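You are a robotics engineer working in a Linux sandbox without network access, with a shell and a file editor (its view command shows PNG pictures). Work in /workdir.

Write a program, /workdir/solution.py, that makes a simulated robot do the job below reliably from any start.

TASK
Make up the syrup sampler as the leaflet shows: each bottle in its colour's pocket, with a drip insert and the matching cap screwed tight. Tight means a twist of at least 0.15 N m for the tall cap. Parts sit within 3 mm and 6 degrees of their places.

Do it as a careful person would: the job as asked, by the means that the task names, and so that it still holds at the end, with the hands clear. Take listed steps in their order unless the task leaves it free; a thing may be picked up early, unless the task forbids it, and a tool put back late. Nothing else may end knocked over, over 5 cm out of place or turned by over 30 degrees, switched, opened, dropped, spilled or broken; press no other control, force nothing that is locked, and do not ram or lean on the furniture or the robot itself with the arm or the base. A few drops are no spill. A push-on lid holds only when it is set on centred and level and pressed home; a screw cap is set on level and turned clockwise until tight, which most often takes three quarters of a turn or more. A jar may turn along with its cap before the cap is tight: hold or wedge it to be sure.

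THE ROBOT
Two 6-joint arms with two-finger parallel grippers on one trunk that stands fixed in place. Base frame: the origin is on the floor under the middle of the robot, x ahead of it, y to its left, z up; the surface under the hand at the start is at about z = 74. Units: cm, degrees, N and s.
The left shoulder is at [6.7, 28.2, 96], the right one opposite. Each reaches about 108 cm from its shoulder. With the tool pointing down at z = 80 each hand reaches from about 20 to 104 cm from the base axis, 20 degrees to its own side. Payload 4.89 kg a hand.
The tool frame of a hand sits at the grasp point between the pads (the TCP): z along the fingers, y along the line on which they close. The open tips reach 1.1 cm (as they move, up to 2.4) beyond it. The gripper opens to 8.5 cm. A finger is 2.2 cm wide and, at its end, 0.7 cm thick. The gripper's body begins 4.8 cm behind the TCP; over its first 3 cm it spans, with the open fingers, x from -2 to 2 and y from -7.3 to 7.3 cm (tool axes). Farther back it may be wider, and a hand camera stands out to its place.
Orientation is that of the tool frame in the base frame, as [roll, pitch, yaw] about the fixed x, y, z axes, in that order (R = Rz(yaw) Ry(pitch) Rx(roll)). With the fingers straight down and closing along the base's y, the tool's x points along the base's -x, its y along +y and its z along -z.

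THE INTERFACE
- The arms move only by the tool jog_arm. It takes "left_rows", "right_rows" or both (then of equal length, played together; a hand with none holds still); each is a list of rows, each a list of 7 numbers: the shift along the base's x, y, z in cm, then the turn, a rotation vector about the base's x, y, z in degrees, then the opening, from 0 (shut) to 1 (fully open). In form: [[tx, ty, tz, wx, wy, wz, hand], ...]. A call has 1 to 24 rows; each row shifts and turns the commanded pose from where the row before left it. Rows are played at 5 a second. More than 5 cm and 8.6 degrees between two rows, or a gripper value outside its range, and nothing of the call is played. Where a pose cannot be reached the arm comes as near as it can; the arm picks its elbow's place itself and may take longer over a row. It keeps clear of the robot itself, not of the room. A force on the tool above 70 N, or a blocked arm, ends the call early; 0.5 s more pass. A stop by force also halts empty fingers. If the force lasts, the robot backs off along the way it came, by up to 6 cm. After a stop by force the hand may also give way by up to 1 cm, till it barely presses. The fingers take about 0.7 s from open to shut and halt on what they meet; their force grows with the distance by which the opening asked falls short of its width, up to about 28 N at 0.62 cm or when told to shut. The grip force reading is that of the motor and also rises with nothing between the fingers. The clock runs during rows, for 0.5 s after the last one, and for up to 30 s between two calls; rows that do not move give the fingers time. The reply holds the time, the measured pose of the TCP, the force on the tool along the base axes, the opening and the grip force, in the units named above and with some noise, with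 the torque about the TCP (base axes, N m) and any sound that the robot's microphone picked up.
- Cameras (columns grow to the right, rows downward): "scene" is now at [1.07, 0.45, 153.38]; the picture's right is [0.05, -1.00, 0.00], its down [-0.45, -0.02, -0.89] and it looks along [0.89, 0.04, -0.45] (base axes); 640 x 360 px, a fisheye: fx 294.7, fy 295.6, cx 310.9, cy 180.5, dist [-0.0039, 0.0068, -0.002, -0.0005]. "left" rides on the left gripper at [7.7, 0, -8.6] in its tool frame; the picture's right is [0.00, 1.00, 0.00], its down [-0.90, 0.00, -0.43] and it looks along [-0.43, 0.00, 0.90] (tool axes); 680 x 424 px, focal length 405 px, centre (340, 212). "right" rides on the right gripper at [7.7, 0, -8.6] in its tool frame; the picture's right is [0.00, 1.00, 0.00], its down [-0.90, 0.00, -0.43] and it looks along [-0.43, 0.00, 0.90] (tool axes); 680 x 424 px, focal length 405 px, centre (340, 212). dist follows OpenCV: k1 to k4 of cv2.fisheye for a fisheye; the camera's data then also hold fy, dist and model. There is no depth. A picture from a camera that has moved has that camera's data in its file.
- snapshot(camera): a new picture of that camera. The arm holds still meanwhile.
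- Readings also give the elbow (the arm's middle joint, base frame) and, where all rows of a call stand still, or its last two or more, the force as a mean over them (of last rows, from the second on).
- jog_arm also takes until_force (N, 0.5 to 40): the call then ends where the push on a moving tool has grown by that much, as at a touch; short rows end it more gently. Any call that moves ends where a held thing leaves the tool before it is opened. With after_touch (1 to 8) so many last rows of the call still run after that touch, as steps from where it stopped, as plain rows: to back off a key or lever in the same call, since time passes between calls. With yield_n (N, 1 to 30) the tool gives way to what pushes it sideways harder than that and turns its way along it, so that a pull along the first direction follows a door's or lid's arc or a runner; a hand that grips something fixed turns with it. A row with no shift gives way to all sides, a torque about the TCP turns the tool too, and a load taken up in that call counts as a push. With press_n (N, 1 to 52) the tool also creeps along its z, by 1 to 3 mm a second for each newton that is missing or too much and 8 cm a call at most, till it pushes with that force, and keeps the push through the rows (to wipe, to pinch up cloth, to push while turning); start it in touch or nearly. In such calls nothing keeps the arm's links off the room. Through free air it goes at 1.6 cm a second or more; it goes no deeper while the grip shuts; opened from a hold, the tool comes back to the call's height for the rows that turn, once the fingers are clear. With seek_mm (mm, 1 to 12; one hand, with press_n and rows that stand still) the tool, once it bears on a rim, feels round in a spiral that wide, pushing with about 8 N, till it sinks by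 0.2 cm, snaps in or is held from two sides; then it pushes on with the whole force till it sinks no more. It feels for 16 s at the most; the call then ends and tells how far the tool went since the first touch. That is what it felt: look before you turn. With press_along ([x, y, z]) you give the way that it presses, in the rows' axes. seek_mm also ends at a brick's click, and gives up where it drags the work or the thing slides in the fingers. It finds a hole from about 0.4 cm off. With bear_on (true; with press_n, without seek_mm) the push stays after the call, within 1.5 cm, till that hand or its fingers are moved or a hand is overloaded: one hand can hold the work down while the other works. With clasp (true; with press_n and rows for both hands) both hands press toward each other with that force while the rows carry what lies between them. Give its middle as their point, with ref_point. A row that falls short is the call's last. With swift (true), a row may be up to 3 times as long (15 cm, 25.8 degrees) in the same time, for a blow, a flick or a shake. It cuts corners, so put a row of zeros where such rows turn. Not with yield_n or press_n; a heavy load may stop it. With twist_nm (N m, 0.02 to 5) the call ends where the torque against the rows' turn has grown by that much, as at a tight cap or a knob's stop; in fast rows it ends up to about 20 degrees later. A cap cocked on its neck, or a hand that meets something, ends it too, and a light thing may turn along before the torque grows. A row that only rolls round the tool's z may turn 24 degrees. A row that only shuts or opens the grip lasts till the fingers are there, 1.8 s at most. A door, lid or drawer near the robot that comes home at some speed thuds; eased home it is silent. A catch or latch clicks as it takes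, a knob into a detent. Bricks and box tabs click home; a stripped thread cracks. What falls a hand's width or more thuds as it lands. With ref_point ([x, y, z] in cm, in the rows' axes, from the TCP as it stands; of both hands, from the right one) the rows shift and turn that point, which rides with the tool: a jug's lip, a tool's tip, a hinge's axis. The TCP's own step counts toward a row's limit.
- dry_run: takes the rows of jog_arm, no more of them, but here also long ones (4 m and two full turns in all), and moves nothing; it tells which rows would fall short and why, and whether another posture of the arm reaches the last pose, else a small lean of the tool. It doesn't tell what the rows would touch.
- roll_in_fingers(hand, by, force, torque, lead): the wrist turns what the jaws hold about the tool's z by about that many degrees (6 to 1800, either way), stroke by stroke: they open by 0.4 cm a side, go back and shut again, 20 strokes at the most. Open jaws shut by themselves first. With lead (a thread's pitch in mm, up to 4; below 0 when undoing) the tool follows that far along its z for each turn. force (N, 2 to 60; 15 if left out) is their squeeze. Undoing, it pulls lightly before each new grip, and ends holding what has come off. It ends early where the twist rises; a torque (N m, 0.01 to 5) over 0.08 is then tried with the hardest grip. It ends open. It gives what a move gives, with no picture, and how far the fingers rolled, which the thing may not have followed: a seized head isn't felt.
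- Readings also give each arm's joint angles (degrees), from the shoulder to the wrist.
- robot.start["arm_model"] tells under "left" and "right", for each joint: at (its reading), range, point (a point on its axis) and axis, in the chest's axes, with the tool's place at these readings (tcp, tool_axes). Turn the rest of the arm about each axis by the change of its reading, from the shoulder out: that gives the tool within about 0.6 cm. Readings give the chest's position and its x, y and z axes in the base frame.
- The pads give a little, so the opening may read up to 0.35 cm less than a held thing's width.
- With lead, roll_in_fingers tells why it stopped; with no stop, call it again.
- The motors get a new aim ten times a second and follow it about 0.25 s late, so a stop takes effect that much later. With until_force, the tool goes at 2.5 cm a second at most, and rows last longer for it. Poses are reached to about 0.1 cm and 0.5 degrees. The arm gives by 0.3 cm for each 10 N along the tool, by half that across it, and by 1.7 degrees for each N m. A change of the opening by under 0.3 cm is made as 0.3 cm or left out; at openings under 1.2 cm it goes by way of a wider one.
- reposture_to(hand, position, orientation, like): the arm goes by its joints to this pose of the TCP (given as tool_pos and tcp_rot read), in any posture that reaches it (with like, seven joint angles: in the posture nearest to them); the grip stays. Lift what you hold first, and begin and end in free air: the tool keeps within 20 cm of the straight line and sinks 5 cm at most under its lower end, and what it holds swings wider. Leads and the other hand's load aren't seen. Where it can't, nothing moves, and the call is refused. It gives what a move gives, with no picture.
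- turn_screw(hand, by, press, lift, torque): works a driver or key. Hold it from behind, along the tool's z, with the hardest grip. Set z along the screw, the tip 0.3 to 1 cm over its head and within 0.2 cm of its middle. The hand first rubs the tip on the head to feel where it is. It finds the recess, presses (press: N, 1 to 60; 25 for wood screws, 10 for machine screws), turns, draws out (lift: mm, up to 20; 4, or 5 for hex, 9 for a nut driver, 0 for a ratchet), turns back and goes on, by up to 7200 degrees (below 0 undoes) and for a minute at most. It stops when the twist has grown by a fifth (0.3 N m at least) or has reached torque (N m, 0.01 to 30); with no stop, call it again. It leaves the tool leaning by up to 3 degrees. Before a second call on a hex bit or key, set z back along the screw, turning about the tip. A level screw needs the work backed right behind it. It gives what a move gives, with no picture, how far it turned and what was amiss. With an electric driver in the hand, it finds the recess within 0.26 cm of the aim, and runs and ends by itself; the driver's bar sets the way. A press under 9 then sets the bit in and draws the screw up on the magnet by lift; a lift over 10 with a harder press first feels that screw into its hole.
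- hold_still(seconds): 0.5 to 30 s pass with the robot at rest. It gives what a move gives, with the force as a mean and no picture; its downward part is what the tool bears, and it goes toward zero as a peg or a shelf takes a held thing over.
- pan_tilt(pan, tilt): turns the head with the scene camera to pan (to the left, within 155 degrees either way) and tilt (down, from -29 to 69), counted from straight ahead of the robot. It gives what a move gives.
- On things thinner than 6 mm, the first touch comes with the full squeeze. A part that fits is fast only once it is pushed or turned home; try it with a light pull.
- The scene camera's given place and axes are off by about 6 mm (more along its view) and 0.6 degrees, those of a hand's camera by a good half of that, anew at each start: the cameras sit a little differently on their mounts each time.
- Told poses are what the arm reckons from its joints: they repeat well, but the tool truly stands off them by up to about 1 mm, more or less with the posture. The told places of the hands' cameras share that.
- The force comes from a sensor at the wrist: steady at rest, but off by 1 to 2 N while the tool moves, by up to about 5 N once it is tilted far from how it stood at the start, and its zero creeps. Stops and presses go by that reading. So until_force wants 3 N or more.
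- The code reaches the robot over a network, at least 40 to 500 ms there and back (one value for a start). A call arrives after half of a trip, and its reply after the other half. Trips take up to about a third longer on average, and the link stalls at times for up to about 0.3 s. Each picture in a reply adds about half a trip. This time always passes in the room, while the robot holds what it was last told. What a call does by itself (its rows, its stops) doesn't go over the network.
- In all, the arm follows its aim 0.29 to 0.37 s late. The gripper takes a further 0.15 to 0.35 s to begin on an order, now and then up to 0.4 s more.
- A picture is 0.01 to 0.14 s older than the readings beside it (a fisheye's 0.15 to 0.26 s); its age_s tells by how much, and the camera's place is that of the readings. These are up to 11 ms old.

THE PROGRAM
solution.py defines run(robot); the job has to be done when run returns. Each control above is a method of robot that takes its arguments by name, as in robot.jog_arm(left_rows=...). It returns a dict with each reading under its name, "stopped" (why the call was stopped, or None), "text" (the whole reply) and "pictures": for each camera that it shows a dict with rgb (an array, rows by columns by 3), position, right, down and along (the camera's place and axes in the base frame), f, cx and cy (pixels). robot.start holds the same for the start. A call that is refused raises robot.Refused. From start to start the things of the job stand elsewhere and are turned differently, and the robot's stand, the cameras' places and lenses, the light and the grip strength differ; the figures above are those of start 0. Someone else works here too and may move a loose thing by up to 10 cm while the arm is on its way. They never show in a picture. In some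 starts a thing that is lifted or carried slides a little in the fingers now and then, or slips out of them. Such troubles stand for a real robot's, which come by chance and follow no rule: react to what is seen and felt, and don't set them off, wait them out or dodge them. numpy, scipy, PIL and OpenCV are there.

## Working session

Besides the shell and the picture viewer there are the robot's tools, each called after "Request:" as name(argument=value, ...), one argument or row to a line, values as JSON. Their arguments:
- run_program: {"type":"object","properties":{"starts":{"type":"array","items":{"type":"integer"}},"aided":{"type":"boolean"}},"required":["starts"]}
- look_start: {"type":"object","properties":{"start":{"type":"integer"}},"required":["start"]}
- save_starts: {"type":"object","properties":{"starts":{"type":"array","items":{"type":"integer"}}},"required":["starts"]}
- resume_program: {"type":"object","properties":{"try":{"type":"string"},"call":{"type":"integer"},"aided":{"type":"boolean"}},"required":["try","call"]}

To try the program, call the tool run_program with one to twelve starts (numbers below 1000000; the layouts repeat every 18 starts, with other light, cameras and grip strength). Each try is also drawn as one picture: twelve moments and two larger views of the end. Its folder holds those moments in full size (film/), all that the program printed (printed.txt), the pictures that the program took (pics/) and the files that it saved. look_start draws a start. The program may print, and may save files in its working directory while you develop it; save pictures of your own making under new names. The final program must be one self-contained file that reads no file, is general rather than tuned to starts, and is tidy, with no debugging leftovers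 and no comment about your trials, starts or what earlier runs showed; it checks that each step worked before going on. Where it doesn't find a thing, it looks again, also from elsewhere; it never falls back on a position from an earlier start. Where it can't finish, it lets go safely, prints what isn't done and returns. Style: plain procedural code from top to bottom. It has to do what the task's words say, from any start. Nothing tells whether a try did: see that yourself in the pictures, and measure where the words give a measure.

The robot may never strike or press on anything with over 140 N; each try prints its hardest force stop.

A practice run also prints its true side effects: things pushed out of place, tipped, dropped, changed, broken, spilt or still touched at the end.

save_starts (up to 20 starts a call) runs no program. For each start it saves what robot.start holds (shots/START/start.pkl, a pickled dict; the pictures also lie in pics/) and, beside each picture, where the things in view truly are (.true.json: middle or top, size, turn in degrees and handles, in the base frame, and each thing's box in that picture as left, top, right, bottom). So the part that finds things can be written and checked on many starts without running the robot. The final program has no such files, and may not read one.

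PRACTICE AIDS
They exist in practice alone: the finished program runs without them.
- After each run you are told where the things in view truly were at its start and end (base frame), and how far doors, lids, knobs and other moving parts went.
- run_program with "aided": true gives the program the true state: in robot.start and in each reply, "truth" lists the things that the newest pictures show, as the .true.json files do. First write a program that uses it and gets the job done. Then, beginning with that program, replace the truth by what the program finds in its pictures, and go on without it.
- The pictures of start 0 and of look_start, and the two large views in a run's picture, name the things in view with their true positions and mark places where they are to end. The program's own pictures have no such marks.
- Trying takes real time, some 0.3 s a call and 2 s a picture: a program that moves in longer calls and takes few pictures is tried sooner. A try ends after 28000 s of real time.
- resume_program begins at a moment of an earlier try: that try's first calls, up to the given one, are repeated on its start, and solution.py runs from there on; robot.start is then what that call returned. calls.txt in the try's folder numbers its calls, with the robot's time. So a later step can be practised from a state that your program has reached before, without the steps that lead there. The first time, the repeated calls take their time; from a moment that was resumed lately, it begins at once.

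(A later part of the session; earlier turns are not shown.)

View /workdir/tmp/a.png

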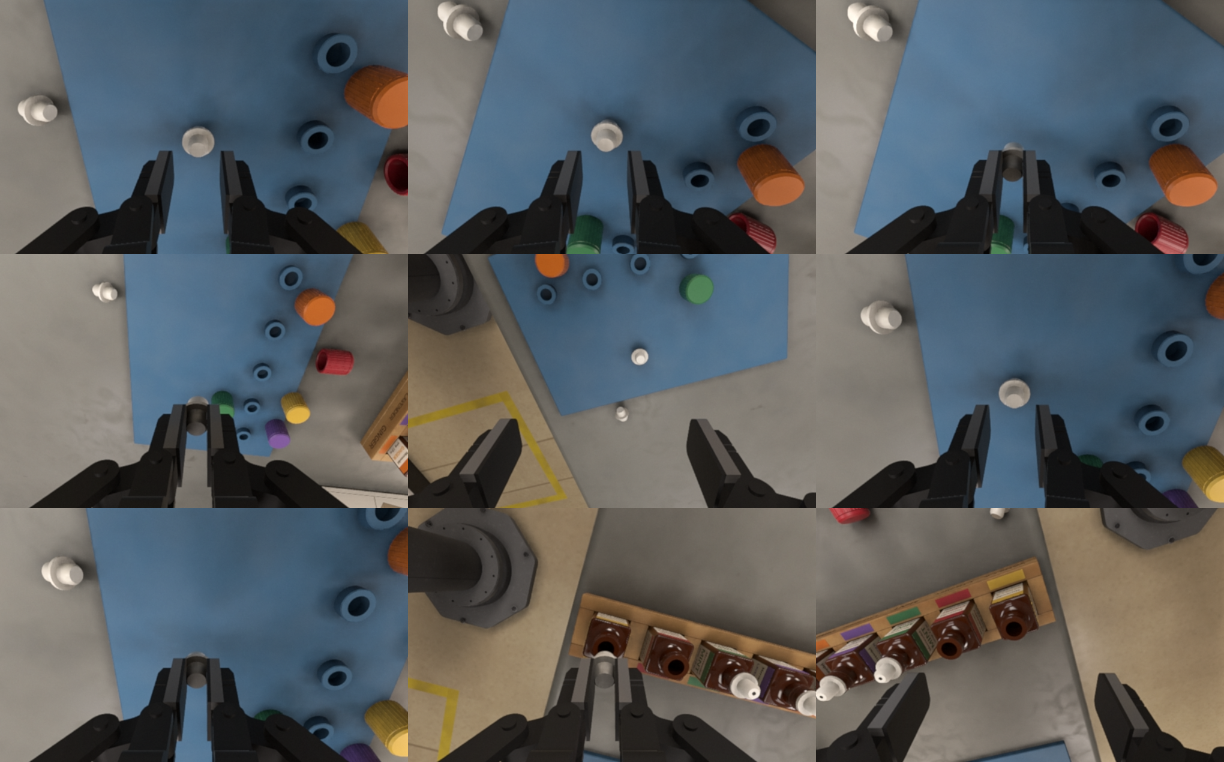

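```bash
cd /workdir && cat > solution.py <<'E'
def run(robot):
    print(robot.start['text'])
    print(robot.start['stopped'])
E
cat src/10_vision.py src/20_find.py
```

```text
# ---------------------------------------------------------------- pictures

def make_view(hand, picture, tool_p, tool_R, opening):
    """A picture with the tool's pose, and per kind and colour how much each pixel looks like it."""
    rgb = picture['rgb'].astype(np.float32)
    if hand not in S['white']:
        lit = rgb[rgb[..., 1] > 50]
        S['white'][hand] = np.median(lit / lit[:, 1:2], 0)
    rgb /= S['white'][hand]
    view = dict(hand=hand, rgb=rgb, p=tool_p, R=tool_R, f=picture['f'], centre=np.array([picture['cx'], picture['cy']]) - 0.5)
    fingers = np.zeros(rgb.shape[:2], np.uint8)
    for solid in finger_solids(opening):
        solid[:, 2] = np.maximum(solid[:, 2], -7)
        hull = cv2.convexHull(project(view, tool_p + solid @ tool_R.T).astype(np.int32))
        cv2.fillConvexPoly(fingers, hull, 1)
    view['free'] = 1 - cv2.dilate(fingers, np.ones((2 * S['blur'][hand] + 1,) * 2)).astype(np.float32)
    hue, saturation, value = cv2.split(cv2.cvtColor(cv2.GaussianBlur(rgb, (0, 0), 0.8), cv2.COLOR_RGB2HSV))
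    light = np.median(value[view['free'] > 0])

    def tinted(centre, width, least):
        return ramp(np.abs(wrap(hue - centre)), 2 * width, width) * ramp(saturation, least - 0.15, least)

    around = cv2.medianBlur(cv2.resize(np.clip(value, 0, 255).astype(np.uint8), None, fx=0.25, fy=0.25), 31)
    brighter = value / (cv2.resize(around, value.shape[::-1]) + 5.0)
    blue, brown = tinted(211, 8, 0.35), tinted(12, 8, 0.35) * ramp(value / light, 1.0, 0.7)
    on_board = cv2.morphologyEx(blue, cv2.MORPH_CLOSE, np.ones((61, 61)))
    dark = ramp(brighter, 0.75, 0.55) * (1 - blue) * np.maximum(on_board, ramp(brighter, 0.9, 0.2) ** 2)
    view['maps'] = {
        'board': blue,
        'ring': np.zeros_like(value),
        'leaflet': np.log(value + 20) * 3,
        'cup': np.log(value + 20) * 6,
        'caddy': tinted(33, 6, 0.35),
        'bottle': np.maximum(brown, dark),
        'insert': ramp(saturation, 0.3, 0.18) * np.maximum(ramp(brighter, 1.03, 1.25), on_board * ramp(brighter, 0.5, 0.7)),
        'vanilla': tinted(47, 6, 0.45), 'cherry': tinted(351, 8, 0.45), 'mint': tinted(148, 20, 0.3),
        'lavender': tinted(262, 15, 0.32), 'ginger': tinted(25, 4, 0.55) * ramp(value / light, 0.5, 0.7),
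    }
    return view


def camera(view):
    """Place and axes of the camera that took a view."""
    at, axes = S['mount'][view['hand']]
    return view['p'] + view['R'] @ at, view['R'] @ axes


def project(view, points):
    eye, axes = camera(view)
    local = (points - eye) @ axes
    return local[..., :2] / np.maximum(local[..., 2:], 0.5) * view['f'] + view['centre']


def sample(image, pixels):
    """Values of an image at any array of pixel places; zero outside it."""
    flat = pixels.reshape(-1, 2).astype(np.float32)
    rows = np.resize(flat, (len(flat) // 1000 + 1, 1000, 2))
    values = cv2.remap(image, rows, None, cv2.INTER_LINEAR).reshape(-1, *image.shape[2:])
    return values[:len(flat)].reshape(*pixels.shape[:-1], *image.shape[2:])


def in_sight(view, points, others=()):
    """Which points show in a view, hidden neither by the fingers nor by other things."""
    eye = camera(view)[0]
    seen = sample(view['free'], project(view, points)) > 0.99
    for other in others:
        offset = middle(other) - eye
        near = seen & (np.linalg.norm(np.cross(unit(points - eye), offset), axis=1) < other['shape']['radius'])
        if near.any():
            seen[near] = ray_entry(other, eye, points[near]) > 0.995
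    return seen


def uncovered(view, thing):
    """A mask of the pixels that a thing leaves free."""
    mask = np.zeros(view['free'].shape, np.uint8)
    cv2.fillConvexPoly(mask, cv2.convexHull(project(view, placed(thing, thing['shape']['corners'])).astype(np.int32)), 1)
    return 1 - cv2.dilate(mask, np.ones((7, 7)))


def likeness(view, thing):
    return view['maps'][thing['colour'] if thing['kind'] == 'cap' else thing['kind']]


def outline(thing, view, others=()):
    """The thing's visible edge samples: places, pixels, outward image normals, signs and lengths."""
    shape, eye = thing['shape'], camera(view)[0]
    rays = shape['at'] - (eye - thing['p']) @ thing['R']
    facing = (shape['n1'] * rays).sum(1)
    keep = np.flatnonzero(np.where(shape['mark'], facing < -0.15 * np.linalg.norm(rays, axis=1),
                                   facing * (shape['n2'] * rays).sum(1) < 0))
    proud = placed(thing, shape['at'][keep] + 0.02 * np.where(shape['mark'][keep, None], shape['n1'][keep], shape['out'][keep]))
    entry = ray_entry(thing, eye, proud)
    seen = (entry > 0.999) & in_sight(view, proud, [o for o in others if o is not thing])
    keep, entry = keep[seen], entry[seen]
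    at = placed(thing, shape['at'][keep])
    pixels = project(view, at)
    tangents = project(view, at + shape['run'][keep] @ thing['R'].T) - pixels
    normals = unit(tangents[:, ::-1] * [1, -1])
    outward = project(view, at + 0.02 * shape['out'][keep] @ thing['R'].T) - pixels
    normals *= np.sign((normals * outward).sum(1))[:, None]
    signs = shape['sign'][keep] * (shape['mark'][keep] | np.isinf(entry))
    return at, pixels, normals, signs, np.linalg.norm(tangents, axis=1)


def match_edges(thing, view, reach, others=()):
    """Seek each edge sample's edge in the picture; gives places, normals, misses (px), lengths and clearness."""
    at, pixels, normals, signs, lengths = outline(thing, view, others)
    span = max(2.5, reach * view['f'] / np.linalg.norm(middle(thing) - camera(view)[0]))
    steps = np.arange(-int(span) - 3, int(span) + 4.0)
    line = pixels[:, None] + steps[:, None] * normals[:, None]
    along = normals[:, None, ::-1] * [1, -1]
    colours = sum(sample(view['rgb'], line + k * along) for k in (-1, 0, 1)) / 3
    like = sample(likeness(view, thing), line)
    slope = np.linalg.norm(colours[:, 3:-1] - colours[:, 1:-3], axis=2) / (colours[:, 2:-2].mean(2) + 60)
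    expected = np.where(signs[:, None] == 0, 0.5, np.clip(signs[:, None] * (like[:, :-4] - like[:, 4:]), 0, 1))
    worth = np.sqrt(slope) * (0.3 + expected) * np.exp(-(steps[2:-2] / span) ** 2 / 2)
    peak = (slope[:, 1:-1] >= slope[:, :-2]) & (slope[:, 1:-1] >= slope[:, 2:])
    rows, best = np.arange(len(at)), 1 + np.argmax(worth[:, 1:-1] * peak, 1)
    before, here, after = (slope[rows, best + k] for k in (-1, 0, 1))
    miss = steps[2:-2][best] + np.clip((after - before) / (4 * here - 2 * before - 2 * after + 1e-6), -0.5, 0.5)
    clear = ramp(here, 0.03, 0.15) * np.minimum(0.5 + expected[rows, best], 1) * peak.any(1)
    return at, normals, miss, lengths, clear * (sample(view['free'], line[rows, best + 2]) > 0.99)


def fit(things, views, slack, others=(), reaches=(0.5, 0.3, 0.3, 0.15, 0.15, 0.08), axes=np.eye(3), with_mount=False):
    """Move things till their edges meet those in the views.

    slack is how far they may plausibly shift along, and turn about, the given axes. With with_mount
    the camera's seat on its hand is fitted as well.
    """
    scale = np.r_[1, 1, 1, np.radians([1, 1, 1])]
    spread = np.concatenate([scale * slack] * len(things) + [scale * [0.5, 0.5, 0.5, 0.7, 0.7, 0.7]] * with_mount)
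    moved = np.zeros(len(spread))
    for reach in reaches:
        slopes, misses, weights, spans = [], [], [], []
        for i, thing in enumerate(things):
            for view in views:
                at, normals, miss, lengths, clear = match_edges(thing, view, reach, others)
                eye, looks = camera(view)
                local = (at - eye) @ looks
                push = np.c_[normals, -(normals * local[:, :2]).sum(1) / local[:, 2]] @ looks.T * view['f'] / local[:, 2:]
                slope = np.zeros((len(at), len(spread)))
                slope[:, 6 * i:6 * i + 6] = np.c_[push @ axes, np.cross(at - middle(thing), push) @ axes]
                if with_mount:
                    slope[:, -6:] = -np.c_[push @ view['R'], np.cross(at - eye, push) @ view['R']]
                slopes.append(slope)
                misses.append(miss)
                weights.append(clear * np.minimum(lengths / 12, 1))
                spans.append(np.maximum(0.6, 0.25 * reach * view['f'] / local[:, 2]))
        slope, miss, weight, span = map(np.concatenate, (slopes, misses, weights, spans))
        step = np.zeros(len(spread))
        for soft in (3, 1.5, 1):
            trust = weight / span ** 2 / (1 + ((miss - slope @ step) / (soft * span)) ** 2) ** 2
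            step = np.linalg.solve(slope.T @ (slope * trust[:, None]) + np.diag(spread ** -2.0),
                                   slope.T @ (trust * miss) - moved / spread ** 2)
        moved += step
        for i, thing in enumerate(things):
            centre = middle(thing) + axes @ step[6 * i:6 * i + 3]
            thing['R'] = Rotation.from_rotvec(axes @ step[6 * i + 3:6 * i + 6]).as_matrix() @ thing['R']
            thing['p'] = centre - thing['R'] @ thing['shape']['middle']
        if with_mount:
            at, looks = S['mount'][views[0]['hand']]
            S['mount'][views[0]['hand']] = at + step[-6:-3], Rotation.from_rotvec(step[-3:]).as_matrix() @ looks


def support(thing, views, others=()):
    """The share of a thing's visible outline that lies on clear edges of the pictures."""
    met = total = 0.0
    for view in views:
        _, _, miss, lengths, clear = match_edges(thing, view, 0.05, others)
        met += (lengths * clear * ramp(np.abs(miss), 2.2, 0.8)).sum()
        total += lengths.sum()
    return met / (total + 15)


# ---------------------------------------------------------------- finding things

def plan_view(views, name, centre, span, pitch, height, others=()):
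    """A square of places at one height, how much they look like name, and in how many views they show."""
    steps = np.arange(-span, span + pitch / 2, pitch)
    points = grid(centre[0] + steps, centre[1] + steps, [height])
    total = count = 0
    for view in views:
        seen = in_sight(view, points, others)
        total, count = total + seen * sample(view['maps'][name], project(view, points)), count + seen
    size = len(steps), len(steps)
    return points.reshape(*size, 3), (total / np.maximum(count, 1)).reshape(size), count.reshape(size)


def find_flat(kind, views, centre, span):
    """The board or the caddy: the oblong of its size that best covers its colour, then fitted."""
    half = SHAPES[kind]['corners'].max(0)
    points, heat, count = plan_view(views, kind, centre, span + half[0], 0.5, TABLE + half[2])
    signed = ((heat - 0.3) * (count > 0)).astype(np.float32)
    allowed = np.abs(points[..., :2] - centre[:2]).max(-1) <= span
    steps = np.arange(-20, 20.1, 0.5)
    trials = []
    for yaw in range(0, 180, 3):
        inside = (np.abs(grid(steps, steps, [0]) @ turn(UP, yaw)) <= half).all(1).reshape(len(steps), -1)
        cover = cv2.filter2D(signed, -1, (inside / inside.sum()).astype(np.float32), borderType=cv2.BORDER_CONSTANT) * allowed
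        trials.append((cover.max(), yaw, points.reshape(-1, 3)[cover.argmax()]))
    cover, yaw, spot = max(trials, key=lambda trial: trial[0])
    if cover < 0.15:
        return None
    things = [rested(kind, spot + shift * turn(UP, yaw)[:, 0], TABLE, yaw + flip) for flip in (0, 180) for shift in (-2, 0, 2)]
    for thing in things:
        fit([thing], views, [3, 3, 1e-3, 1e-3, 1e-3, 8], reaches=(1.5, 1.5, 1, 0.6, 0.3, 0.15))
    return max(things, key=lambda thing: support(thing, views))


def find_rings(board, views, others):
    """The row of insert holders along one side of a board, if it has one."""
    rows = [[make_thing('ring', placed(board, [x, y, 0.8]), board['R']) for x in (-11, -5.5, 0, 5.5, 11)] for y in (-5.5, 5.5)]
    return [ring for row in rows if np.median([support(ring, views, others) for ring in row]) > 0.3 for ring in row]


def contrast(thing, views, shifts, depth, others=()):
    """For each shift of a thing: how much more it looks like itself just inside its outline than outside."""
    total, length = np.zeros(len(shifts)), 10.0
    for view in views:
        at, _, normals, signs, lengths = outline(thing, view, others)
        weights = signs * lengths
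        pixels = project(view, at + shifts[:, None])
        across = normals * depth * view['f'] / np.linalg.norm(middle(thing) - camera(view)[0])
        like = likeness(view, thing)
        step = np.clip(sample(like, pixels - across) - sample(like, pixels + across), -1, 1)
        total += (step * sample(view['free'], pixels)) @ weights
        length += np.abs(weights).sum()
    return total / length


def find_leaflet(views, centre):
    """The standing leaflet behind the work place, by the bright outline of its front."""
    best = rested('leaflet', centre, TABLE, 0)
    for span, pitch, yaws in ((20, 1.25, range(-24, 25, 4)), (2, 0.5, range(-3, 4))):
        steps = np.arange(-span, span + 0.1, pitch)
        shifts, trials = grid(steps, steps, [0]), []
        for yaw in yaws:
            thing = make_thing('leaflet', best['p'], turn(UP, yaw) @ best['R'])
            scores = contrast(thing, views, shifts, 0.8 * pitch)
            trials.append((scores.max(), dict(thing, p=thing['p'] + shifts[scores.argmax()])))
        best = max(trials, key=lambda trial: trial[0])[1]
    fit([best], views, [1, 1, 1e-3, 1e-3, 1e-3, 2])
    return best if support(best, views) > 0.3 else None


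def find_cups(views, centre):
    """The clear cup that may stand behind the bottles, by its bright rim."""
    steps = np.arange(-12, 12.1, 0.25)
    cup, shifts = rested('cup', centre, TABLE, 0), grid(steps, steps, [0])
    cup['p'] = cup['p'] + shifts[contrast(cup, views, shifts, 0.16).argmax()]
    fit([cup], views, [0.3, 0.3, 1e-3, 1e-3, 1e-3, 1e-3], reaches=(0.2, 0.1))
    return [cup] if merit(cup, views, []) > 0.3 else []


def floors(spot, others):
    """The heights on which a part at this spot may rest."""
    heights = {TABLE}
    for other in others:
        if other['kind'] in ('board', 'caddy'):
            half = other['shape']['corners'].max(0)
            outside = (np.abs((spot - other['p']) @ other['R'])[:2] - half[:2]).max()
            if outside < 1.5:
                heights.add(TABLE + half[2])
            if outside < -2:
                heights.discard(TABLE)
    return heights


def settle(thing, others):
    """Set a part that is all but upright, or all but on a floor, exactly so."""
    centre, axis = middle(thing), thing['R'][:, 2]
    if abs(axis[2]) > 0.995:
        thing['R'] = axes_along(np.sign(axis[2]) * UP, thing['R'][:, 1])
        thing['p'] = centre - thing['R'] @ thing['shape']['middle']
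    lowest = placed(thing, thing['shape']['corners'])[:, 2].min()
    drop = min((lowest - floor for floor in floors(centre, others)), key=abs)
    thing['p'] = thing['p'] - drop * (abs(drop) < 0.3) * UP


def right_way_round(cap, views, others):
    """Above zero if a cap's groove and its dark opening show at the ends where its pose has them."""
    evidence, heights = 0.0, np.arange(0.1, 3.01, 0.025)
    for view in views:
        eye = camera(view)[0]
        side = lathe((1.42, 0))
        facing = unit(side @ cap['R'].T) @ unit(eye - middle(cap))
        side = side[(facing > max(0.2, 0.6 * facing.max())) & in_sight(view, placed(cap, side + 1.55 * UP), others)]
        if len(side):
            profile = sample(view['rgb'], project(view, placed(cap, side + heights[:, None, None] * UP))).sum(2).mean(1)
            dip = (np.minimum(profile[:-8], profile[8:]) - profile[4:-4]) / (profile.mean() + 1)
            evidence += dip[-18:].max() - dip[:18].max()
        for height, sign in ((0, 1), (3.1, -1)):
            inner, rim = (placed(cap, lathe((radius, height))) for radius in (0.6, 1.27))
            facing = -sign * unit(eye - rim.mean(0)) @ cap['R'][:, 2]
            if facing > 0.1 and in_sight(view, inner, others).mean() > 0.7:
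                inner, rim = (np.median(sample(view['rgb'], project(view, points)).sum(1)) for points in (inner, rim))
                evidence += sign * facing * np.clip(0.82 - inner / (rim + 1), -0.2, 0.3)
    return evidence


def merit(thing, views, others):
    """How well a pose explains the views: about 0.8 for a clear part, near 0 for none."""
    return (support(thing, views, others) + contrast(thing, views, np.zeros((1, 3)), 0.15, others)[0]) / 2


def best_pose(guesses, shifts, slack, views, hiding):
    """Of some guessed poses of a part, each tried at all shifts, the one that explains the views best."""
    pitch, trials, chosen = np.linalg.norm(shifts[1] - shifts[0]), [], []
    for thing in guesses:
        scores = contrast(thing, views, shifts, pitch, hiding)
        trials.append((scores.max(), dict(thing, p=thing['p'] + shifts[scores.argmax()])))
    trials.sort(key=lambda trial: -trial[0])
    if trials[0][0] < 0.15:
        return None
    for score, thing in trials:
        alike = [other for other in chosen
                 if angle_between(thing['R'][:, 2], other['R'][:, 2]) < 35 and abs(middle(thing)[2] - middle(other)[2]) < 0.3]
        if score > 0.7 * trials[0][0] and len(chosen) < 6 and not alike:
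            chosen.append(thing)
    for thing in chosen:
        fit([thing], views, slack, hiding)
        thing['merit'] = merit(thing, views, hiding)
    best = max(chosen, key=lambda thing: thing['merit'])
    leaning = dict(best)
    fit([leaning], views, FREELY, hiding, reaches=(0.8, 0.8, 0.8, 0.5, 0.5, 0.3, 0.15, 0.08))
    leaning['merit'] = merit(leaning, views, hiding)
    if leaning['merit'] > best['merit'] + 0.1:
        best = leaning
    if best['kind'] == 'cap' and right_way_round(best, views, hiding) < 0:
        best.update(p=placed(best, [0, 0, 3.1]), R=best['R'] * [1, -1, -1])
        fit([best], views, slack, hiding, reaches=(0.15, 0.08))
    return best if best['merit'] > LEAST_MERIT[best['kind']] else None


def resting_pose(kind, colour, spot, views, others):
    """The part that rests on the table, a board or the caddy near a spot, or None."""
    span, pitch = {'bottle': (4, 0.5), 'cap': (1.2, 0.3), 'insert': (0.9, 0.18)}[kind]
    steps = np.arange(-span, span + 0.01, pitch)
    guesses = [rested(kind, spot, floor, yaw, tilt, roll, colour)
               for tilt, roll, period in RESTS[kind] for floor in floors(spot, others) for yaw in range(0, period, 15)]
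    hiding = [other for other in others if other['kind'] != 'board']
    return best_pose(guesses, grid(steps, steps, [0]), [1, 1, 0.1, 2, 2, 20], views, hiding)


def any_pose(kind, colour, spot, views, hiding):
    """The part that lies around a spot in whatever way, or None."""
    steps, guesses = {'bottle': 0.7, 'cap': 0.3, 'insert': 0.25}[kind] * np.arange(-3, 4), []
    for tilt in range(0, 181, 20):
        for yaw in np.linspace(0, 360, 1 + int(17 * np.sin(np.radians(tilt))), endpoint=False):
            for roll in (0, 30, 60) if kind == 'bottle' else (0,):
                R = turn(UP, yaw) @ turn(ACROSS, tilt) @ turn(UP, roll)
                guesses.append(make_thing(kind, spot - R @ SHAPES[kind]['middle'], R, colour))
    return best_pose(guesses, grid(steps, steps, steps), FREELY, views, hiding)


def hue_of(points, normals, views, others):
    """The most colourful hue that the views show at some points of a surface, or None."""
    colours = []
    for view in views:
        facing = (unit(camera(view)[0] - points) * normals).sum(1) > 0.3
        colours += list(sample(view['rgb'], project(view, points[facing & in_sight(view, points, others)])))
    if len(colours) < 4:
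        return None
    hsv = cv2.cvtColor(np.array([colours]), cv2.COLOR_RGB2HSV)[0]
    hsv = hsv[hsv[:, 1] * hsv[:, 2] >= np.median(hsv[:, 1] * hsv[:, 2])]
    return hsv[np.abs(wrap(hsv[:, :1] - hsv[:, 0])).sum(1).argmin(), 0] if np.median(hsv[:, 1]) > 0.25 else None


def label_colour(bottle, views, others):
    """The colour of the band on a bottle's label, or None if the views don't show it."""
    band, sides = grid([1.85], np.linspace(-1.1, 1.1, 9), [5.5, 5.7, 5.9]), [turn(UP, a) for a in range(0, 360, 90)]
    normals = np.repeat([bottle['R'] @ side[:, 0] for side in sides], len(band), 0)
    hue = hue_of(placed(bottle, np.vstack([band @ side.T for side in sides])), normals, views, [*others, bottle])
    if hue is None:
        return None
    miss, colour = min((abs(wrap(hue - HUES[colour])), colour) for colour in HUES)
    return colour if miss < 20 else None


def likely_spots(kind, colour, views, centre, span, heights, hiding):
    """The places around a centre, at some heights over the table, that look most like a kind of part."""
    name, blur = {'bottle': ('bottle', 1.2), 'cap': (colour, 0.7), 'insert': ('insert', 0.45)}[kind]
    layers = [plan_view(views, name, centre, span, 0.3, TABLE + height, hiding) for height in heights]
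    points, heat, count = map(np.array, zip(*layers))
    heat = ndimage.gaussian_filter(heat * (count >= min(2, len(views))), blur / np.array([0.7, 0.3, 0.3]))
    peaks = (heat == ndimage.maximum_filter(heat, 7)) & (heat > 0.3)
    return points[peaks][np.argsort(-heat[peaks])][:12]


def find_parts(views, centre, span, others):
    """Resting bottles, caps and inserts around a centre that the other things don't account for."""
    found, barren = [], []
    for kind, colour, height in [('bottle', None, 2.8)] * 2 + [('cap', colour, 1.8) for colour in HUES] + [('insert', None, 1.5)]:
        hiding = [other for other in others + found if other['kind'] != 'board']
        for spot in likely_spots(kind, colour, views, centre, span, [height], hiding):
            if any(distance(other, spot) < 0.2 for other in others + found) or (kind, *spot) in barren:
                continue
            thing = resting_pose(kind, colour, spot, views, others + found)
            if thing and all(distance(other, middle(thing)) > 0.3 for other in hiding + found):
                thing['colour'] = label_colour(thing, views, hiding) if kind == 'bottle' else colour
                found.append(thing)
            elif kind == 'bottle':
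                barren.append((kind, *spot))
    return found


def find_astray(kind, colour, views, centre, span, hiding):
    """A part around a centre that lies on other things or leans on them, or None."""
    alike = [other for other in hiding if other['kind'] == kind]
    rest = [dict(view, free=view['free'] * np.prod([uncovered(view, other) for other in alike], 0, np.float32)) for view in views]
    spots = likely_spots(kind, colour, rest, centre, span, np.arange(1, 12, 0.7), hiding)
    for spot in [spot for spot in spots if all(distance(other, spot) > 0.3 for other in hiding)][:4]:
        thing = any_pose(kind, colour, spot, views, hiding)
        if thing and thing['merit'] > LEAST_MERIT[kind] + 0.05 and all(
                distance(other, placed(thing, thing['shape']['corners'])).min() > -1.3 and distance(other, middle(thing)) > 0.2
                for other in hiding):
            return dict(thing, colour=label_colour(thing, views, hiding) if kind == 'bottle' else colour)
    return None
```

Request:
resume_program(
  try="019_start206",
  call=483,
  aided=true,
)

```text
start 206: the program ran to its end; ended at 1122 s after 0 calls; force stops 1, the hardest at 70 N; side effects: sa insert3 is still touched; picture: runs/022_start206/film.png
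truly, at the start (base frame, cm): sampler caddy middle [73.2, 12.1, 75.7], turned -3.0 degrees; square vanilla bottle middle [72.8, 39.7, 79.1], turned -13.0 degrees; drip insert middle [61.2, -36.3, 74.9], turned 126.0 degrees; square cherry bottle middle [65.8, 45.4, 79.1], turned -18.0 degrees; drip insert middle [56.5, -32.4, 76.0], turned -94.0 degrees; square mint bottle middle [84.6, 42.9, 79.1], turned -16.0 degrees; drip insert middle [62.1, -21.1, 76.0], turned 143.0 degrees; square lavender bottle middle [59.7, 42.3, 79.1], turned 166.0 degrees; drip insert middle [84.9, -37.4, 74.9], turned -39.0 degrees; square ginger bottle middle [72.4, 31.0, 79.1], turned 48.0 degrees; drip insert middle [79.5, -24.0, 76.0], turned 115.0 degrees; tall cap middle [72.7, -12.5, 76.3], turned 70.0 degrees; tall cap middle [66.0, -9.7, 75.4], turned 2.0 degrees; tall cap middle [73.7, -21.9, 76.3], turned -166.0 degrees; tall cap middle [77.6, -13.5, 76.3], turned -77.0 degrees; tall cap middle [59.7, -14.8, 76.3], turned 37.0 degrees
truly, at the end (base frame, cm): sampler caddy middle [65.5, 4.0, 75.7], turned 1.0 degrees; square vanilla bottle middle [54.3, 3.9, 79.1], turned -179.0 degrees; square cherry bottle middle [59.8, 3.9, 79.1], turned -180.0 degrees; square mint bottle middle [65.4, 4.0, 79.1], turned -179.0 degrees; drip insert middle [65.4, 4.0, 83.7], turned -127.0 degrees; square lavender bottle middle [71.0, 4.1, 79.1], turned 1.0 degrees; drip insert middle [54.3, 2.3, 83.5], turned 82.0 degrees; square ginger bottle middle [76.7, 4.1, 79.1], turned 0.0 degrees; tall cap middle [72.7, -12.5, 76.3], turned 70.0 degrees; tall cap middle [66.0, -9.7, 75.4], turned 2.0 degrees; tall cap middle [73.7, -21.9, 76.3], turned -166.0 degrees; tall cap middle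 [77.6, -13.5, 76.3], turned -77.0 degrees; tall cap middle [59.8, -14.8, 76.3], turned 37.0 degrees; cap board middle [68.5, -23.3, 74.9], turned -91.0 degrees; spares board middle [73.2, 1.6, 51.4], turned -91.0 degrees; bottle board middle [70.8, 38.7, 74.4], turned -91.0 degrees
time_s: 1122.1
left_tool_pos: [41.91, 52.02, 114.05]
left_tcp_rot: [179.8, 0.1, -143.4]
left_ft_force: [-0.7, 0.2, 0.1]
left_mean force: [-0.41, -0.17, 0.55]
left_wrist_torque: [-0.02, -0.1, -0.02]
left_opening: 8.5
left_finger_force: 0.1
left_joint angles: [-36.5, -19.8, 0.0, 106.5, 86.8, 90.2, 0.1]
left_elbow: [-5.1, 32.91, 135.99]
right_tool_pos: [54.18, 2.95, 86.32]
right_tcp_rot: [-179.9, 12.0, 105.4]
right_ft_force: [0.4, 0.8, 1.9]
right_mean force: [0.54, 0.73, 7.74]
right_wrist_torque: [-0.11, 0.08, 0.02]
right_opening: 1.23
right_finger_force: 43.1
right_joint angles: [35.4, 33.9, 0.0, 87.6, 117.3, 101.3, 110.5]
right_elbow: [24.92, -27.69, 131.29]
right joints allow a turn about the tool's z of: [60.0, -280.0]
the right tool went since the first touch: [-0.14, -0.58, -1.18]
chest position: [-0.0, 0.02, 96.0]
chest axes: [[1.0, 0.0, 0.0], [0.0, 1.0, 0.0], [0.0, 0.0, 1.0]]
head pan, tilt: [-8.5, 57.3]
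stops so far: 1, the hardest at 70 N
stopped in row 3 (right hand): it sank and bears again, or is held from two sides; the commanded pose is now the measured one
stopped in row 3 (right hand): it sank and bears again, or is held from two sides; the commanded pose is now the measured one
```

Request:
resume_program(
  try="019_start206",
  call=438,
)

```text
start 206: the program ran to its end; ended at 1014 s after 0 calls; force stops 1, the hardest at 70 N; side effects: none; picture: runs/023_start206/film.png
truly, at the start (base frame, cm): sampler caddy middle [73.2, 12.1, 75.7], turned -3.0 degrees; square vanilla bottle middle [72.8, 39.7, 79.1], turned -13.0 degrees; drip insert middle [61.2, -36.3, 74.9], turned 126.0 degrees; square cherry bottle middle [65.8, 45.4, 79.1], turned -18.0 degrees; drip insert middle [56.5, -32.4, 76.0], turned -94.0 degrees; square mint bottle middle [84.6, 42.9, 79.1], turned -16.0 degrees; drip insert middle [62.1, -21.1, 76.0], turned 143.0 degrees; square lavender bottle middle [59.7, 42.3, 79.1], turned 166.0 degrees; drip insert middle [84.9, -37.4, 74.9], turned -39.0 degrees; square ginger bottle middle [72.4, 31.0, 79.1], turned 48.0 degrees; drip insert middle [79.5, -24.0, 76.0], turned 115.0 degrees; tall cap middle [72.7, -12.5, 76.3], turned 70.0 degrees; tall cap middle [66.0, -9.7, 75.4], turned 2.0 degrees; tall cap middle [73.7, -21.9, 76.3], turned -166.0 degrees; tall cap middle [77.6, -13.5, 76.3], turned -77.0 degrees; tall cap middle [59.7, -14.8, 76.3], turned 37.0 degrees
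truly, at the end (base frame, cm): sampler caddy middle [65.5, 4.0, 75.7], turned 1.0 degrees; square vanilla bottle middle [54.2, 3.9, 79.1], turned -179.0 degrees; drip insert middle [61.2, -36.3, 74.9], turned 126.0 degrees; square cherry bottle middle [59.8, 3.9, 79.1], turned -180.0 degrees; square mint bottle middle [65.4, 4.0, 79.1], turned -179.0 degrees; square lavender bottle middle [71.0, 4.1, 79.1], turned 1.0 degrees; drip insert middle [62.9, -25.6, 76.0], turned -180.0 degrees; square ginger bottle middle [76.7, 4.1, 79.1], turned 0.0 degrees; tall cap middle [72.7, -12.5, 76.3], turned 70.0 degrees; tall cap middle [66.0, -9.7, 75.4], turned 2.0 degrees; tall cap middle [73.7, -21.9, 76.3], turned -166.0 degrees; tall cap middle [77.6, -13.5, 76.3], turned -77.0 degrees; tall cap middle [59.7, -14.8, 76.3], turned 37.0 degrees; cap board middle [68.5, -23.3, 74.9], turned -91.0 degrees; spares board middle [73.2, 1.6, 51.4], turned -91.0 degrees
time_s: 1014.3
left_tool_pos: [41.91, 52.02, 114.05]
left_tcp_rot: [179.8, 0.1, -143.4]
left_ft_force: [0.0, -0.3, -0.3]
left_wrist_torque: [0.06, 0.0, -0.03]
left_opening: 8.5
left_finger_force: 0.1
left_joint angles: [-36.5, -19.8, 0.0, 106.5, 86.8, 90.2, 0.1]
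left_elbow: [-5.1, 32.9, 135.99]
right_tool_pos: [62.48, -25.63, 78.81]
right_tcp_rot: [-175.7, 7.1, -150.9]
right_ft_force: [1.0, 0.0, 0.7]
right_wrist_torque: [-0.03, 0.13, 0.01]
right_opening: 2.48
right_finger_force: 0.1
right_joint angles: [3.3, 29.4, 0.0, 114.5, 152.2, 90.8, -25.6]
right_elbow: [26.8, -40.07, 132.99]
right joints allow a turn about the tool's z of: [200.0, -150.0]
chest position: [-0.0, 0.02, 96.0]
chest axes: [[1.0, 0.0, 0.0], [0.0, 1.0, 0.0], [0.0, 0.0, 1.0]]
head pan, tilt: [-8.5, 57.3]
stops so far: 1, the hardest at 70 N
None
```

Request:
resume_program(
  try="019_start206",
  call=391,
)

```text
start 206: the program ran to its end; ended at 913 s after 0 calls; force stops 0; side effects: none; picture: runs/024_start206/film.png
truly, at the start (base frame, cm): sampler caddy middle [73.2, 12.1, 75.7], turned -3.0 degrees; square vanilla bottle middle [72.8, 39.7, 79.1], turned -13.0 degrees; drip insert middle [61.2, -36.3, 74.9], turned 126.0 degrees; square cherry bottle middle [65.8, 45.4, 79.1], turned -18.0 degrees; drip insert middle [56.5, -32.4, 76.0], turned -94.0 degrees; square mint bottle middle [84.6, 42.9, 79.1], turned -16.0 degrees; drip insert middle [62.1, -21.1, 76.0], turned 143.0 degrees; square lavender bottle middle [59.7, 42.3, 79.1], turned 166.0 degrees; drip insert middle [84.9, -37.4, 74.9], turned -39.0 degrees; square ginger bottle middle [72.4, 31.0, 79.1], turned 48.0 degrees; drip insert middle [79.5, -24.0, 76.0], turned 115.0 degrees; tall cap middle [72.7, -12.5, 76.3], turned 70.0 degrees; tall cap middle [66.0, -9.7, 75.4], turned 2.0 degrees; tall cap middle [73.7, -21.9, 76.3], turned -166.0 degrees; tall cap middle [77.6, -13.5, 76.3], turned -77.0 degrees; tall cap middle [59.7, -14.8, 76.3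], turned 37.0 degrees
truly, at the end (base frame, cm): sampler caddy middle [65.5, 4.0, 75.7], turned 1.0 degrees; square vanilla bottle middle [54.2, 3.9, 79.1], turned -179.0 degrees; drip insert middle [61.2, -36.3, 74.9], turned 126.0 degrees; square cherry bottle middle [59.8, 3.9, 79.1], turned -180.0 degrees; square mint bottle middle [65.4, 4.0, 79.1], turned -179.0 degrees; square lavender bottle middle [71.0, 4.1, 79.1], turned 1.0 degrees; square ginger bottle middle [76.7, 4.1, 79.1], turned 0.0 degrees; tall cap middle [72.7, -12.5, 76.3], turned 70.0 degrees; tall cap middle [66.0, -9.7, 75.4], turned 2.0 degrees; tall cap middle [73.7, -21.9, 76.3], turned -166.0 degrees; tall cap middle [77.6, -13.5, 76.3], turned -77.0 degrees; tall cap middle [59.7, -14.8, 76.3], turned 37.0 degrees; cap board middle [68.5, -23.3, 74.9], turned -91.0 degrees
time_s: 912.5
left_tool_pos: [41.91, 52.03, 114.05]
left_tcp_rot: [179.8, 0.1, -143.4]
left_ft_force: [0.2, 0.0, -0.1]
left_wrist_torque: [0.05, 0.01, -0.02]
left_opening: 8.5
left_finger_force: 0.1
left_joint angles: [-36.5, -19.7, 0.0, 106.5, 86.8, 90.2, 0.1]
left_elbow: [-5.1, 32.9, 135.99]
right_tool_pos: [65.02, -26.49, 88.55]
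right_tcp_rot: [-180.0, -42.2, -58.2]
right_ft_force: [1.8, 0.9, 0.9]
right_wrist_torque: [-0.03, 0.23, -0.18]
right_opening: 0.0
right_finger_force: 35.6
right_joint angles: [16.9, 29.0, 0.0, 108.6, 150.7, 130.5, -109.8]
right_elbow: [25.5, -35.27, 133.19]
right joints allow a turn about the tool's z of: [280.0, -60.0]
chest position: [-0.01, 0.02, 96.0]
chest axes: [[1.0, 0.0, 0.0001], [0.0, 1.0, 0.0], [-0.0001, 0.0, 1.0]]
head pan, tilt: [-8.5, 57.3]
stopped in row 5 (right hand): the held thing left the tool; the commanded pose is now the measured one
stopped in row 5 (right hand): the held thing left the tool; the commanded pose is now the measured one
```

```bash
cd /workdir && cat solution.py && git status 2>/dev/null | head -3; grep -n "barred" src/*.py | cut -c1-120
```

```text
def run(robot):
    print(robot.start['text'])
    print(robot.start['stopped'])
src/30_move.py:36:            and not any(np.hypot(*(p - at)[:2]) < 6 and z @ along > 0.97 for at, along in S['barred'][
src/30_move.py:129:            S['barred'][hand].append((p, R[:, 2]))
src/70_job.py:164:    S.update(twists=[[] for _ in POCKETS], pending=None, failed=[], barred={hand: [] for hand in SIDE}
```

Request:
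resume_program(
  try="019_start206",
  call=419,
)

```text
start 206: the program ran to its end; ended at 970 s after 0 calls; force stops 0; side effects: none; picture: runs/025_start206/film.png
truly, at the start (base frame, cm): sampler caddy middle [73.2, 12.1, 75.7], turned -3.0 degrees; square vanilla bottle middle [72.8, 39.7, 79.1], turned -13.0 degrees; drip insert middle [61.2, -36.3, 74.9], turned 126.0 degrees; square cherry bottle middle [65.8, 45.4, 79.1], turned -18.0 degrees; drip insert middle [56.5, -32.4, 76.0], turned -94.0 degrees; square mint bottle middle [84.6, 42.9, 79.1], turned -16.0 degrees; drip insert middle [62.1, -21.1, 76.0], turned 143.0 degrees; square lavender bottle middle [59.7, 42.3, 79.1], turned 166.0 degrees; drip insert middle [84.9, -37.4, 74.9], turned -39.0 degrees; square ginger bottle middle [72.4, 31.0, 79.1], turned 48.0 degrees; drip insert middle [79.5, -24.0, 76.0], turned 115.0 degrees; tall cap middle [72.7, -12.5, 76.3], turned 70.0 degrees; tall cap middle [66.0, -9.7, 75.4], turned 2.0 degrees; tall cap middle [73.7, -21.9, 76.3], turned -166.0 degrees; tall cap middle [77.6, -13.5, 76.3], turned -77.0 degrees; tall cap middle [59.7, -14.8, 76.3], turned 37.0 degrees
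truly, at the end (base frame, cm): sampler caddy middle [65.5, 4.0, 75.7], turned 1.0 degrees; square cherry bottle middle [59.8, 3.9, 79.1], turned -180.0 degrees; square mint bottle middle [65.4, 4.0, 79.1], turned -179.0 degrees; square lavender bottle middle [71.0, 4.1, 79.1], turned 1.0 degrees; square ginger bottle middle [76.7, 4.1, 79.1], turned 0.0 degrees; tall cap middle [77.6, -13.5, 76.3], turned -77.0 degrees; bottle board middle [70.8, 38.7, 74.4], turned -91.0 degrees
time_s: 970.0
left_tool_pos: [41.92, 52.03, 114.05]
left_tcp_rot: [179.8, 0.1, -143.4]
left_ft_force: [0.2, -0.3, 0.0]
left_mean force: [0.15, -0.33, -0.14]
left_wrist_torque: [0.05, 0.02, -0.03]
left_opening: 8.5
left_finger_force: 0.1
left_joint angles: [-36.5, -19.8, 0.0, 106.5, 86.8, 90.2, 0.1]
left_elbow: [-5.1, 32.91, 135.99]
right_tool_pos: [44.47, 23.21, 80.6]
right_tcp_rot: [138.4, -20.7, 139.1]
right_ft_force: [2.4, 1.5, -1.7]
right_mean force: [2.38, 1.35, -1.94]
right_wrist_torque: [-0.05, 0.18, 0.15]
right_opening: 0.0
right_finger_force: 31.7
right_joint angles: [43.0, 46.7, 0.0, 104.4, 193.2, 70.6, 99.4]
right_elbow: [28.12, -20.39, 125.09]
right joints allow a turn about the tool's z of: [70.0, -270.0]
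chest position: [-0.0, 0.02, 96.0]
chest axes: [[1.0, 0.0, 0.0], [0.0, 1.0, 0.0], [0.0, 0.0, 1.0]]
head pan, tilt: [-8.5, 57.3]
None
```

```bash
cd /workdir && cat dev/data.py | head -40; cat dev/p3.py; cat dev/rec.py | head -70; cat runs/019_start206/pics/463_right.json
```

```text
import glob,pickle,numpy as np,cv2,sys
from scipy.spatial.transform import Rotation as Rot
np.set_printoptions(precision=3,suppress=True,linewidth=170)
RUNS={int(d.split('start')[1]):d for d in glob.glob('/workdir/runs/00[89]_*')}
def raw(s,name): return pickle.load(open(f'{RUNS[s]}/{name}.pkl','rb'))
def names(s,pat): return sorted(f.split('/')[-1][:-4] for f in glob.glob(f'{RUNS[s]}/{pat}.pkl'))
def alltruth(s):
    T={}
    for n in ['start']+names(s,'*_*'):
        for t in raw(s,n)['truth']: T.setdefault((t['name'],tuple(t['centre'])),t)
    return list(T.values())
def mont(ims,cols,out):
    h=max(i.shape[0] for i in ims); w=max(i.shape[1] for i in ims)
    ims=[np.pad(i,((0,h-i.shape[0]),(0,w-i.shape[1]),(0,0))) for i in ims]
    while len(ims)%cols: ims.append(np.zeros_like(ims[0]))
    cv2.imwrite(out,np.vstack([np.hstack(ims[i:i+cols]) for i in range(0,len(ims),cols)]))
exec(open('/workdir/dev/rec.py').read())
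def planning_state(run,k):
    v=shot(run,k); B=[t for t in S['fixed'] if t['kind']=='board']
    S['boards']={'left':[B[0]],'right':[B[1]]}; board=B[0]

    S['aim']={h:measured(h) for h in SIDE}; S['turn']=v['hand']
    return v
if __name__=='__main__' and len(sys.argv)>3:
  v=planning_state(sys.argv[1],int(sys.argv[2]))
  for t in S['loose']:
    if t['kind']!=sys.argv[3]: continue
    print(t['colour'],middle(t),'axis',t['R'][:,2],'x',t['R'][:,0],'stretch',[round(stretch(h,middle(t)),1) for h in SIDE])
    for h in SIDE:
        for nm,ch in [('any',lambda held:0)]+[(tilt,lambda held,tilt=tilt:landing_cost(held,tilt)) for tilt in PUT_DOWN[t['kind']]]:
            print(' ',h,nm,[(round(g['cost'],1),round(slant_of(g['held'])),g['held']['width'],round(angle_between(g['R'][:,2],-UP))) for g in grasps(h,t,scene(t),ch,3)])
    for r in range(4):
        t0=time.time(); print(' relays',r,bool(plan(t,users_of(t),r,scene(t))),round(time.time()-t0,1))
exec(open('/workdir/dev/off.py').read())
import functools
np.set_printoptions(precision=2,suppress=True,linewidth=200,legacy='1.25')
@functools.lru_cache(None)
def records(run):
    d=glob.glob(f'/workdir/runs/{run}*')[0]; R=[]
    with open(d+'/rec.pkl','rb') as f:
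        try:
            while 1: R.append(pickle.load(f))
        except (EOFError,pickle.UnpicklingError): pass
    P=sorted((f for f in glob.glob(d+'/pics/*.png') if not f.split('/')[-1].startswith('000')),key=lambda f:int(f.split('/')[-1].split('_')[0]))
    return d,R,[(i,r) for i,r in enumerate(R) if r[0]=='snapshot'],P
def shots(run): return range(1,len(records(run)[2])+1)
def stack(run,k): return records(run)[2][k-1][1][3]['stack']
def state(run,k): return records(run)[2][k-1][1][3]
def shot(run,k,load_state=True):
    """k-th snapshot (1-based, = p number in the log after it); sets S as it was."""
    d,R,N,P=records(run); i,(name,kw,r,st)=N[k-1]; h=kw['camera']
    f=lambda t:t and dict(t,shape=SHAPES[t['kind']],views=None)
    if load_state:
        S.update(white=dict(st['white']),blur=dict(st['blur']),mount=dict(st['mount']),colours=st['colours'],caddy=f(st['caddy']),fixed=[f(t) for t in st['fixed']],loose=[f(t) for t in st['loose']],
             seated={a:f(t) for a,t in st['seated'].items()},held={a:f(t) for a,t in st['held'].items()},keep_out=[],failed=[])
    S['reply']=st['reply']
    q=dict(r['pictures'][h],rgb=cv2.imread(P[k-1])[...,::-1]); o=float(reading(h,'opening'))
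    v=make_view(h,q,*measured(h),o); v.update(truth=r.get('truth') or [],opening=o,call=i,stack=st['stack']); return v
def nearest_true(v,t):
    key={'caddy':'caddy','bottle':' bottle','cap':'tall cap','insert':'insert'}[t['kind']]
    c=[u for u in v['truth'] if key in u['name']]
    return min(c,key=lambda u:np.linalg.norm(middle(t)-u['centre'])) if c else None
{"position": [58.33, -31.78, 91.75], "right": [-0.7977, 0.6031, 0.0051], "down": [0.5461, 0.7187, 0.4306], "along": [0.256, 0.3462, -0.9025], "f": 404.8, "cx": 340.0, "cy": 212.0, "age_s": 0.14}
```

Request:
resume_program(
  try="019_start206",
  call=418,
)

```text
start 206: the program ran to its end; ended at 968 s after 0 calls; force stops 0; side effects: none; picture: runs/026_start206/film.png
truly, at the start (base frame, cm): sampler caddy middle [73.2, 12.1, 75.7], turned -3.0 degrees; square vanilla bottle middle [72.8, 39.7, 79.1], turned -13.0 degrees; drip insert middle [61.2, -36.3, 74.9], turned 126.0 degrees; square cherry bottle middle [65.8, 45.4, 79.1], turned -18.0 degrees; drip insert middle [56.5, -32.4, 76.0], turned -94.0 degrees; square mint bottle middle [84.6, 42.9, 79.1], turned -16.0 degrees; drip insert middle [62.1, -21.1, 76.0], turned 143.0 degrees; square lavender bottle middle [59.7, 42.3, 79.1], turned 166.0 degrees; drip insert middle [84.9, -37.4, 74.9], turned -39.0 degrees; square ginger bottle middle [72.4, 31.0, 79.1], turned 48.0 degrees; drip insert middle [79.5, -24.0, 76.0], turned 115.0 degrees; tall cap middle [72.7, -12.5, 76.3], turned 70.0 degrees; tall cap middle [66.0, -9.7, 75.4], turned 2.0 degrees; tall cap middle [73.7, -21.9, 76.3], turned -166.0 degrees; tall cap middle [77.6, -13.5, 76.3], turned -77.0 degrees; tall cap middle [59.7, -14.8, 76.3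], turned 37.0 degrees
truly, at the end (base frame, cm): sampler caddy middle [65.5, 4.0, 75.7], turned 1.0 degrees; square cherry bottle middle [59.8, 3.9, 79.1], turned -180.0 degrees; square mint bottle middle [65.4, 4.0, 79.1], turned -179.0 degrees; square lavender bottle middle [71.0, 4.1, 79.1], turned 1.0 degrees; square ginger bottle middle [76.7, 4.1, 79.1], turned 0.0 degrees; tall cap middle [77.6, -13.5, 76.3], turned -77.0 degrees; bottle board middle [70.8, 38.7, 74.4], turned -91.0 degrees
time_s: 968.4
left_tool_pos: [41.92, 52.02, 114.05]
left_tcp_rot: [179.8, 0.1, -143.4]
left_ft_force: [0.1, -0.3, -0.1]
left_wrist_torque: [0.06, 0.02, -0.02]
left_opening: 8.5
left_finger_force: 0.1
left_joint angles: [-36.5, -19.8, 0.0, 106.5, 86.8, 90.2, 0.1]
left_elbow: [-5.1, 32.9, 135.99]
right_tool_pos: [44.48, 23.22, 80.6]
right_tcp_rot: [138.4, -20.7, 139.1]
right_ft_force: [2.5, 1.2, -1.9]
right_wrist_torque: [0.01, 0.19, 0.17]
right_opening: 2.52
right_finger_force: 0.1
right_joint angles: [43.0, 46.7, 0.0, 104.4, 193.2, 70.6, 99.4]
right_elbow: [28.1, -20.37, 125.09]
right joints allow a turn about the tool's z of: [70.0, -270.0]
chest position: [-0.0, 0.02, 96.0]
chest axes: [[1.0, 0.0, 0.0], [0.0, 1.0, 0.0], [0.0, 0.0, 1.0]]
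head pan, tilt: [-8.5, 57.3]
None
```

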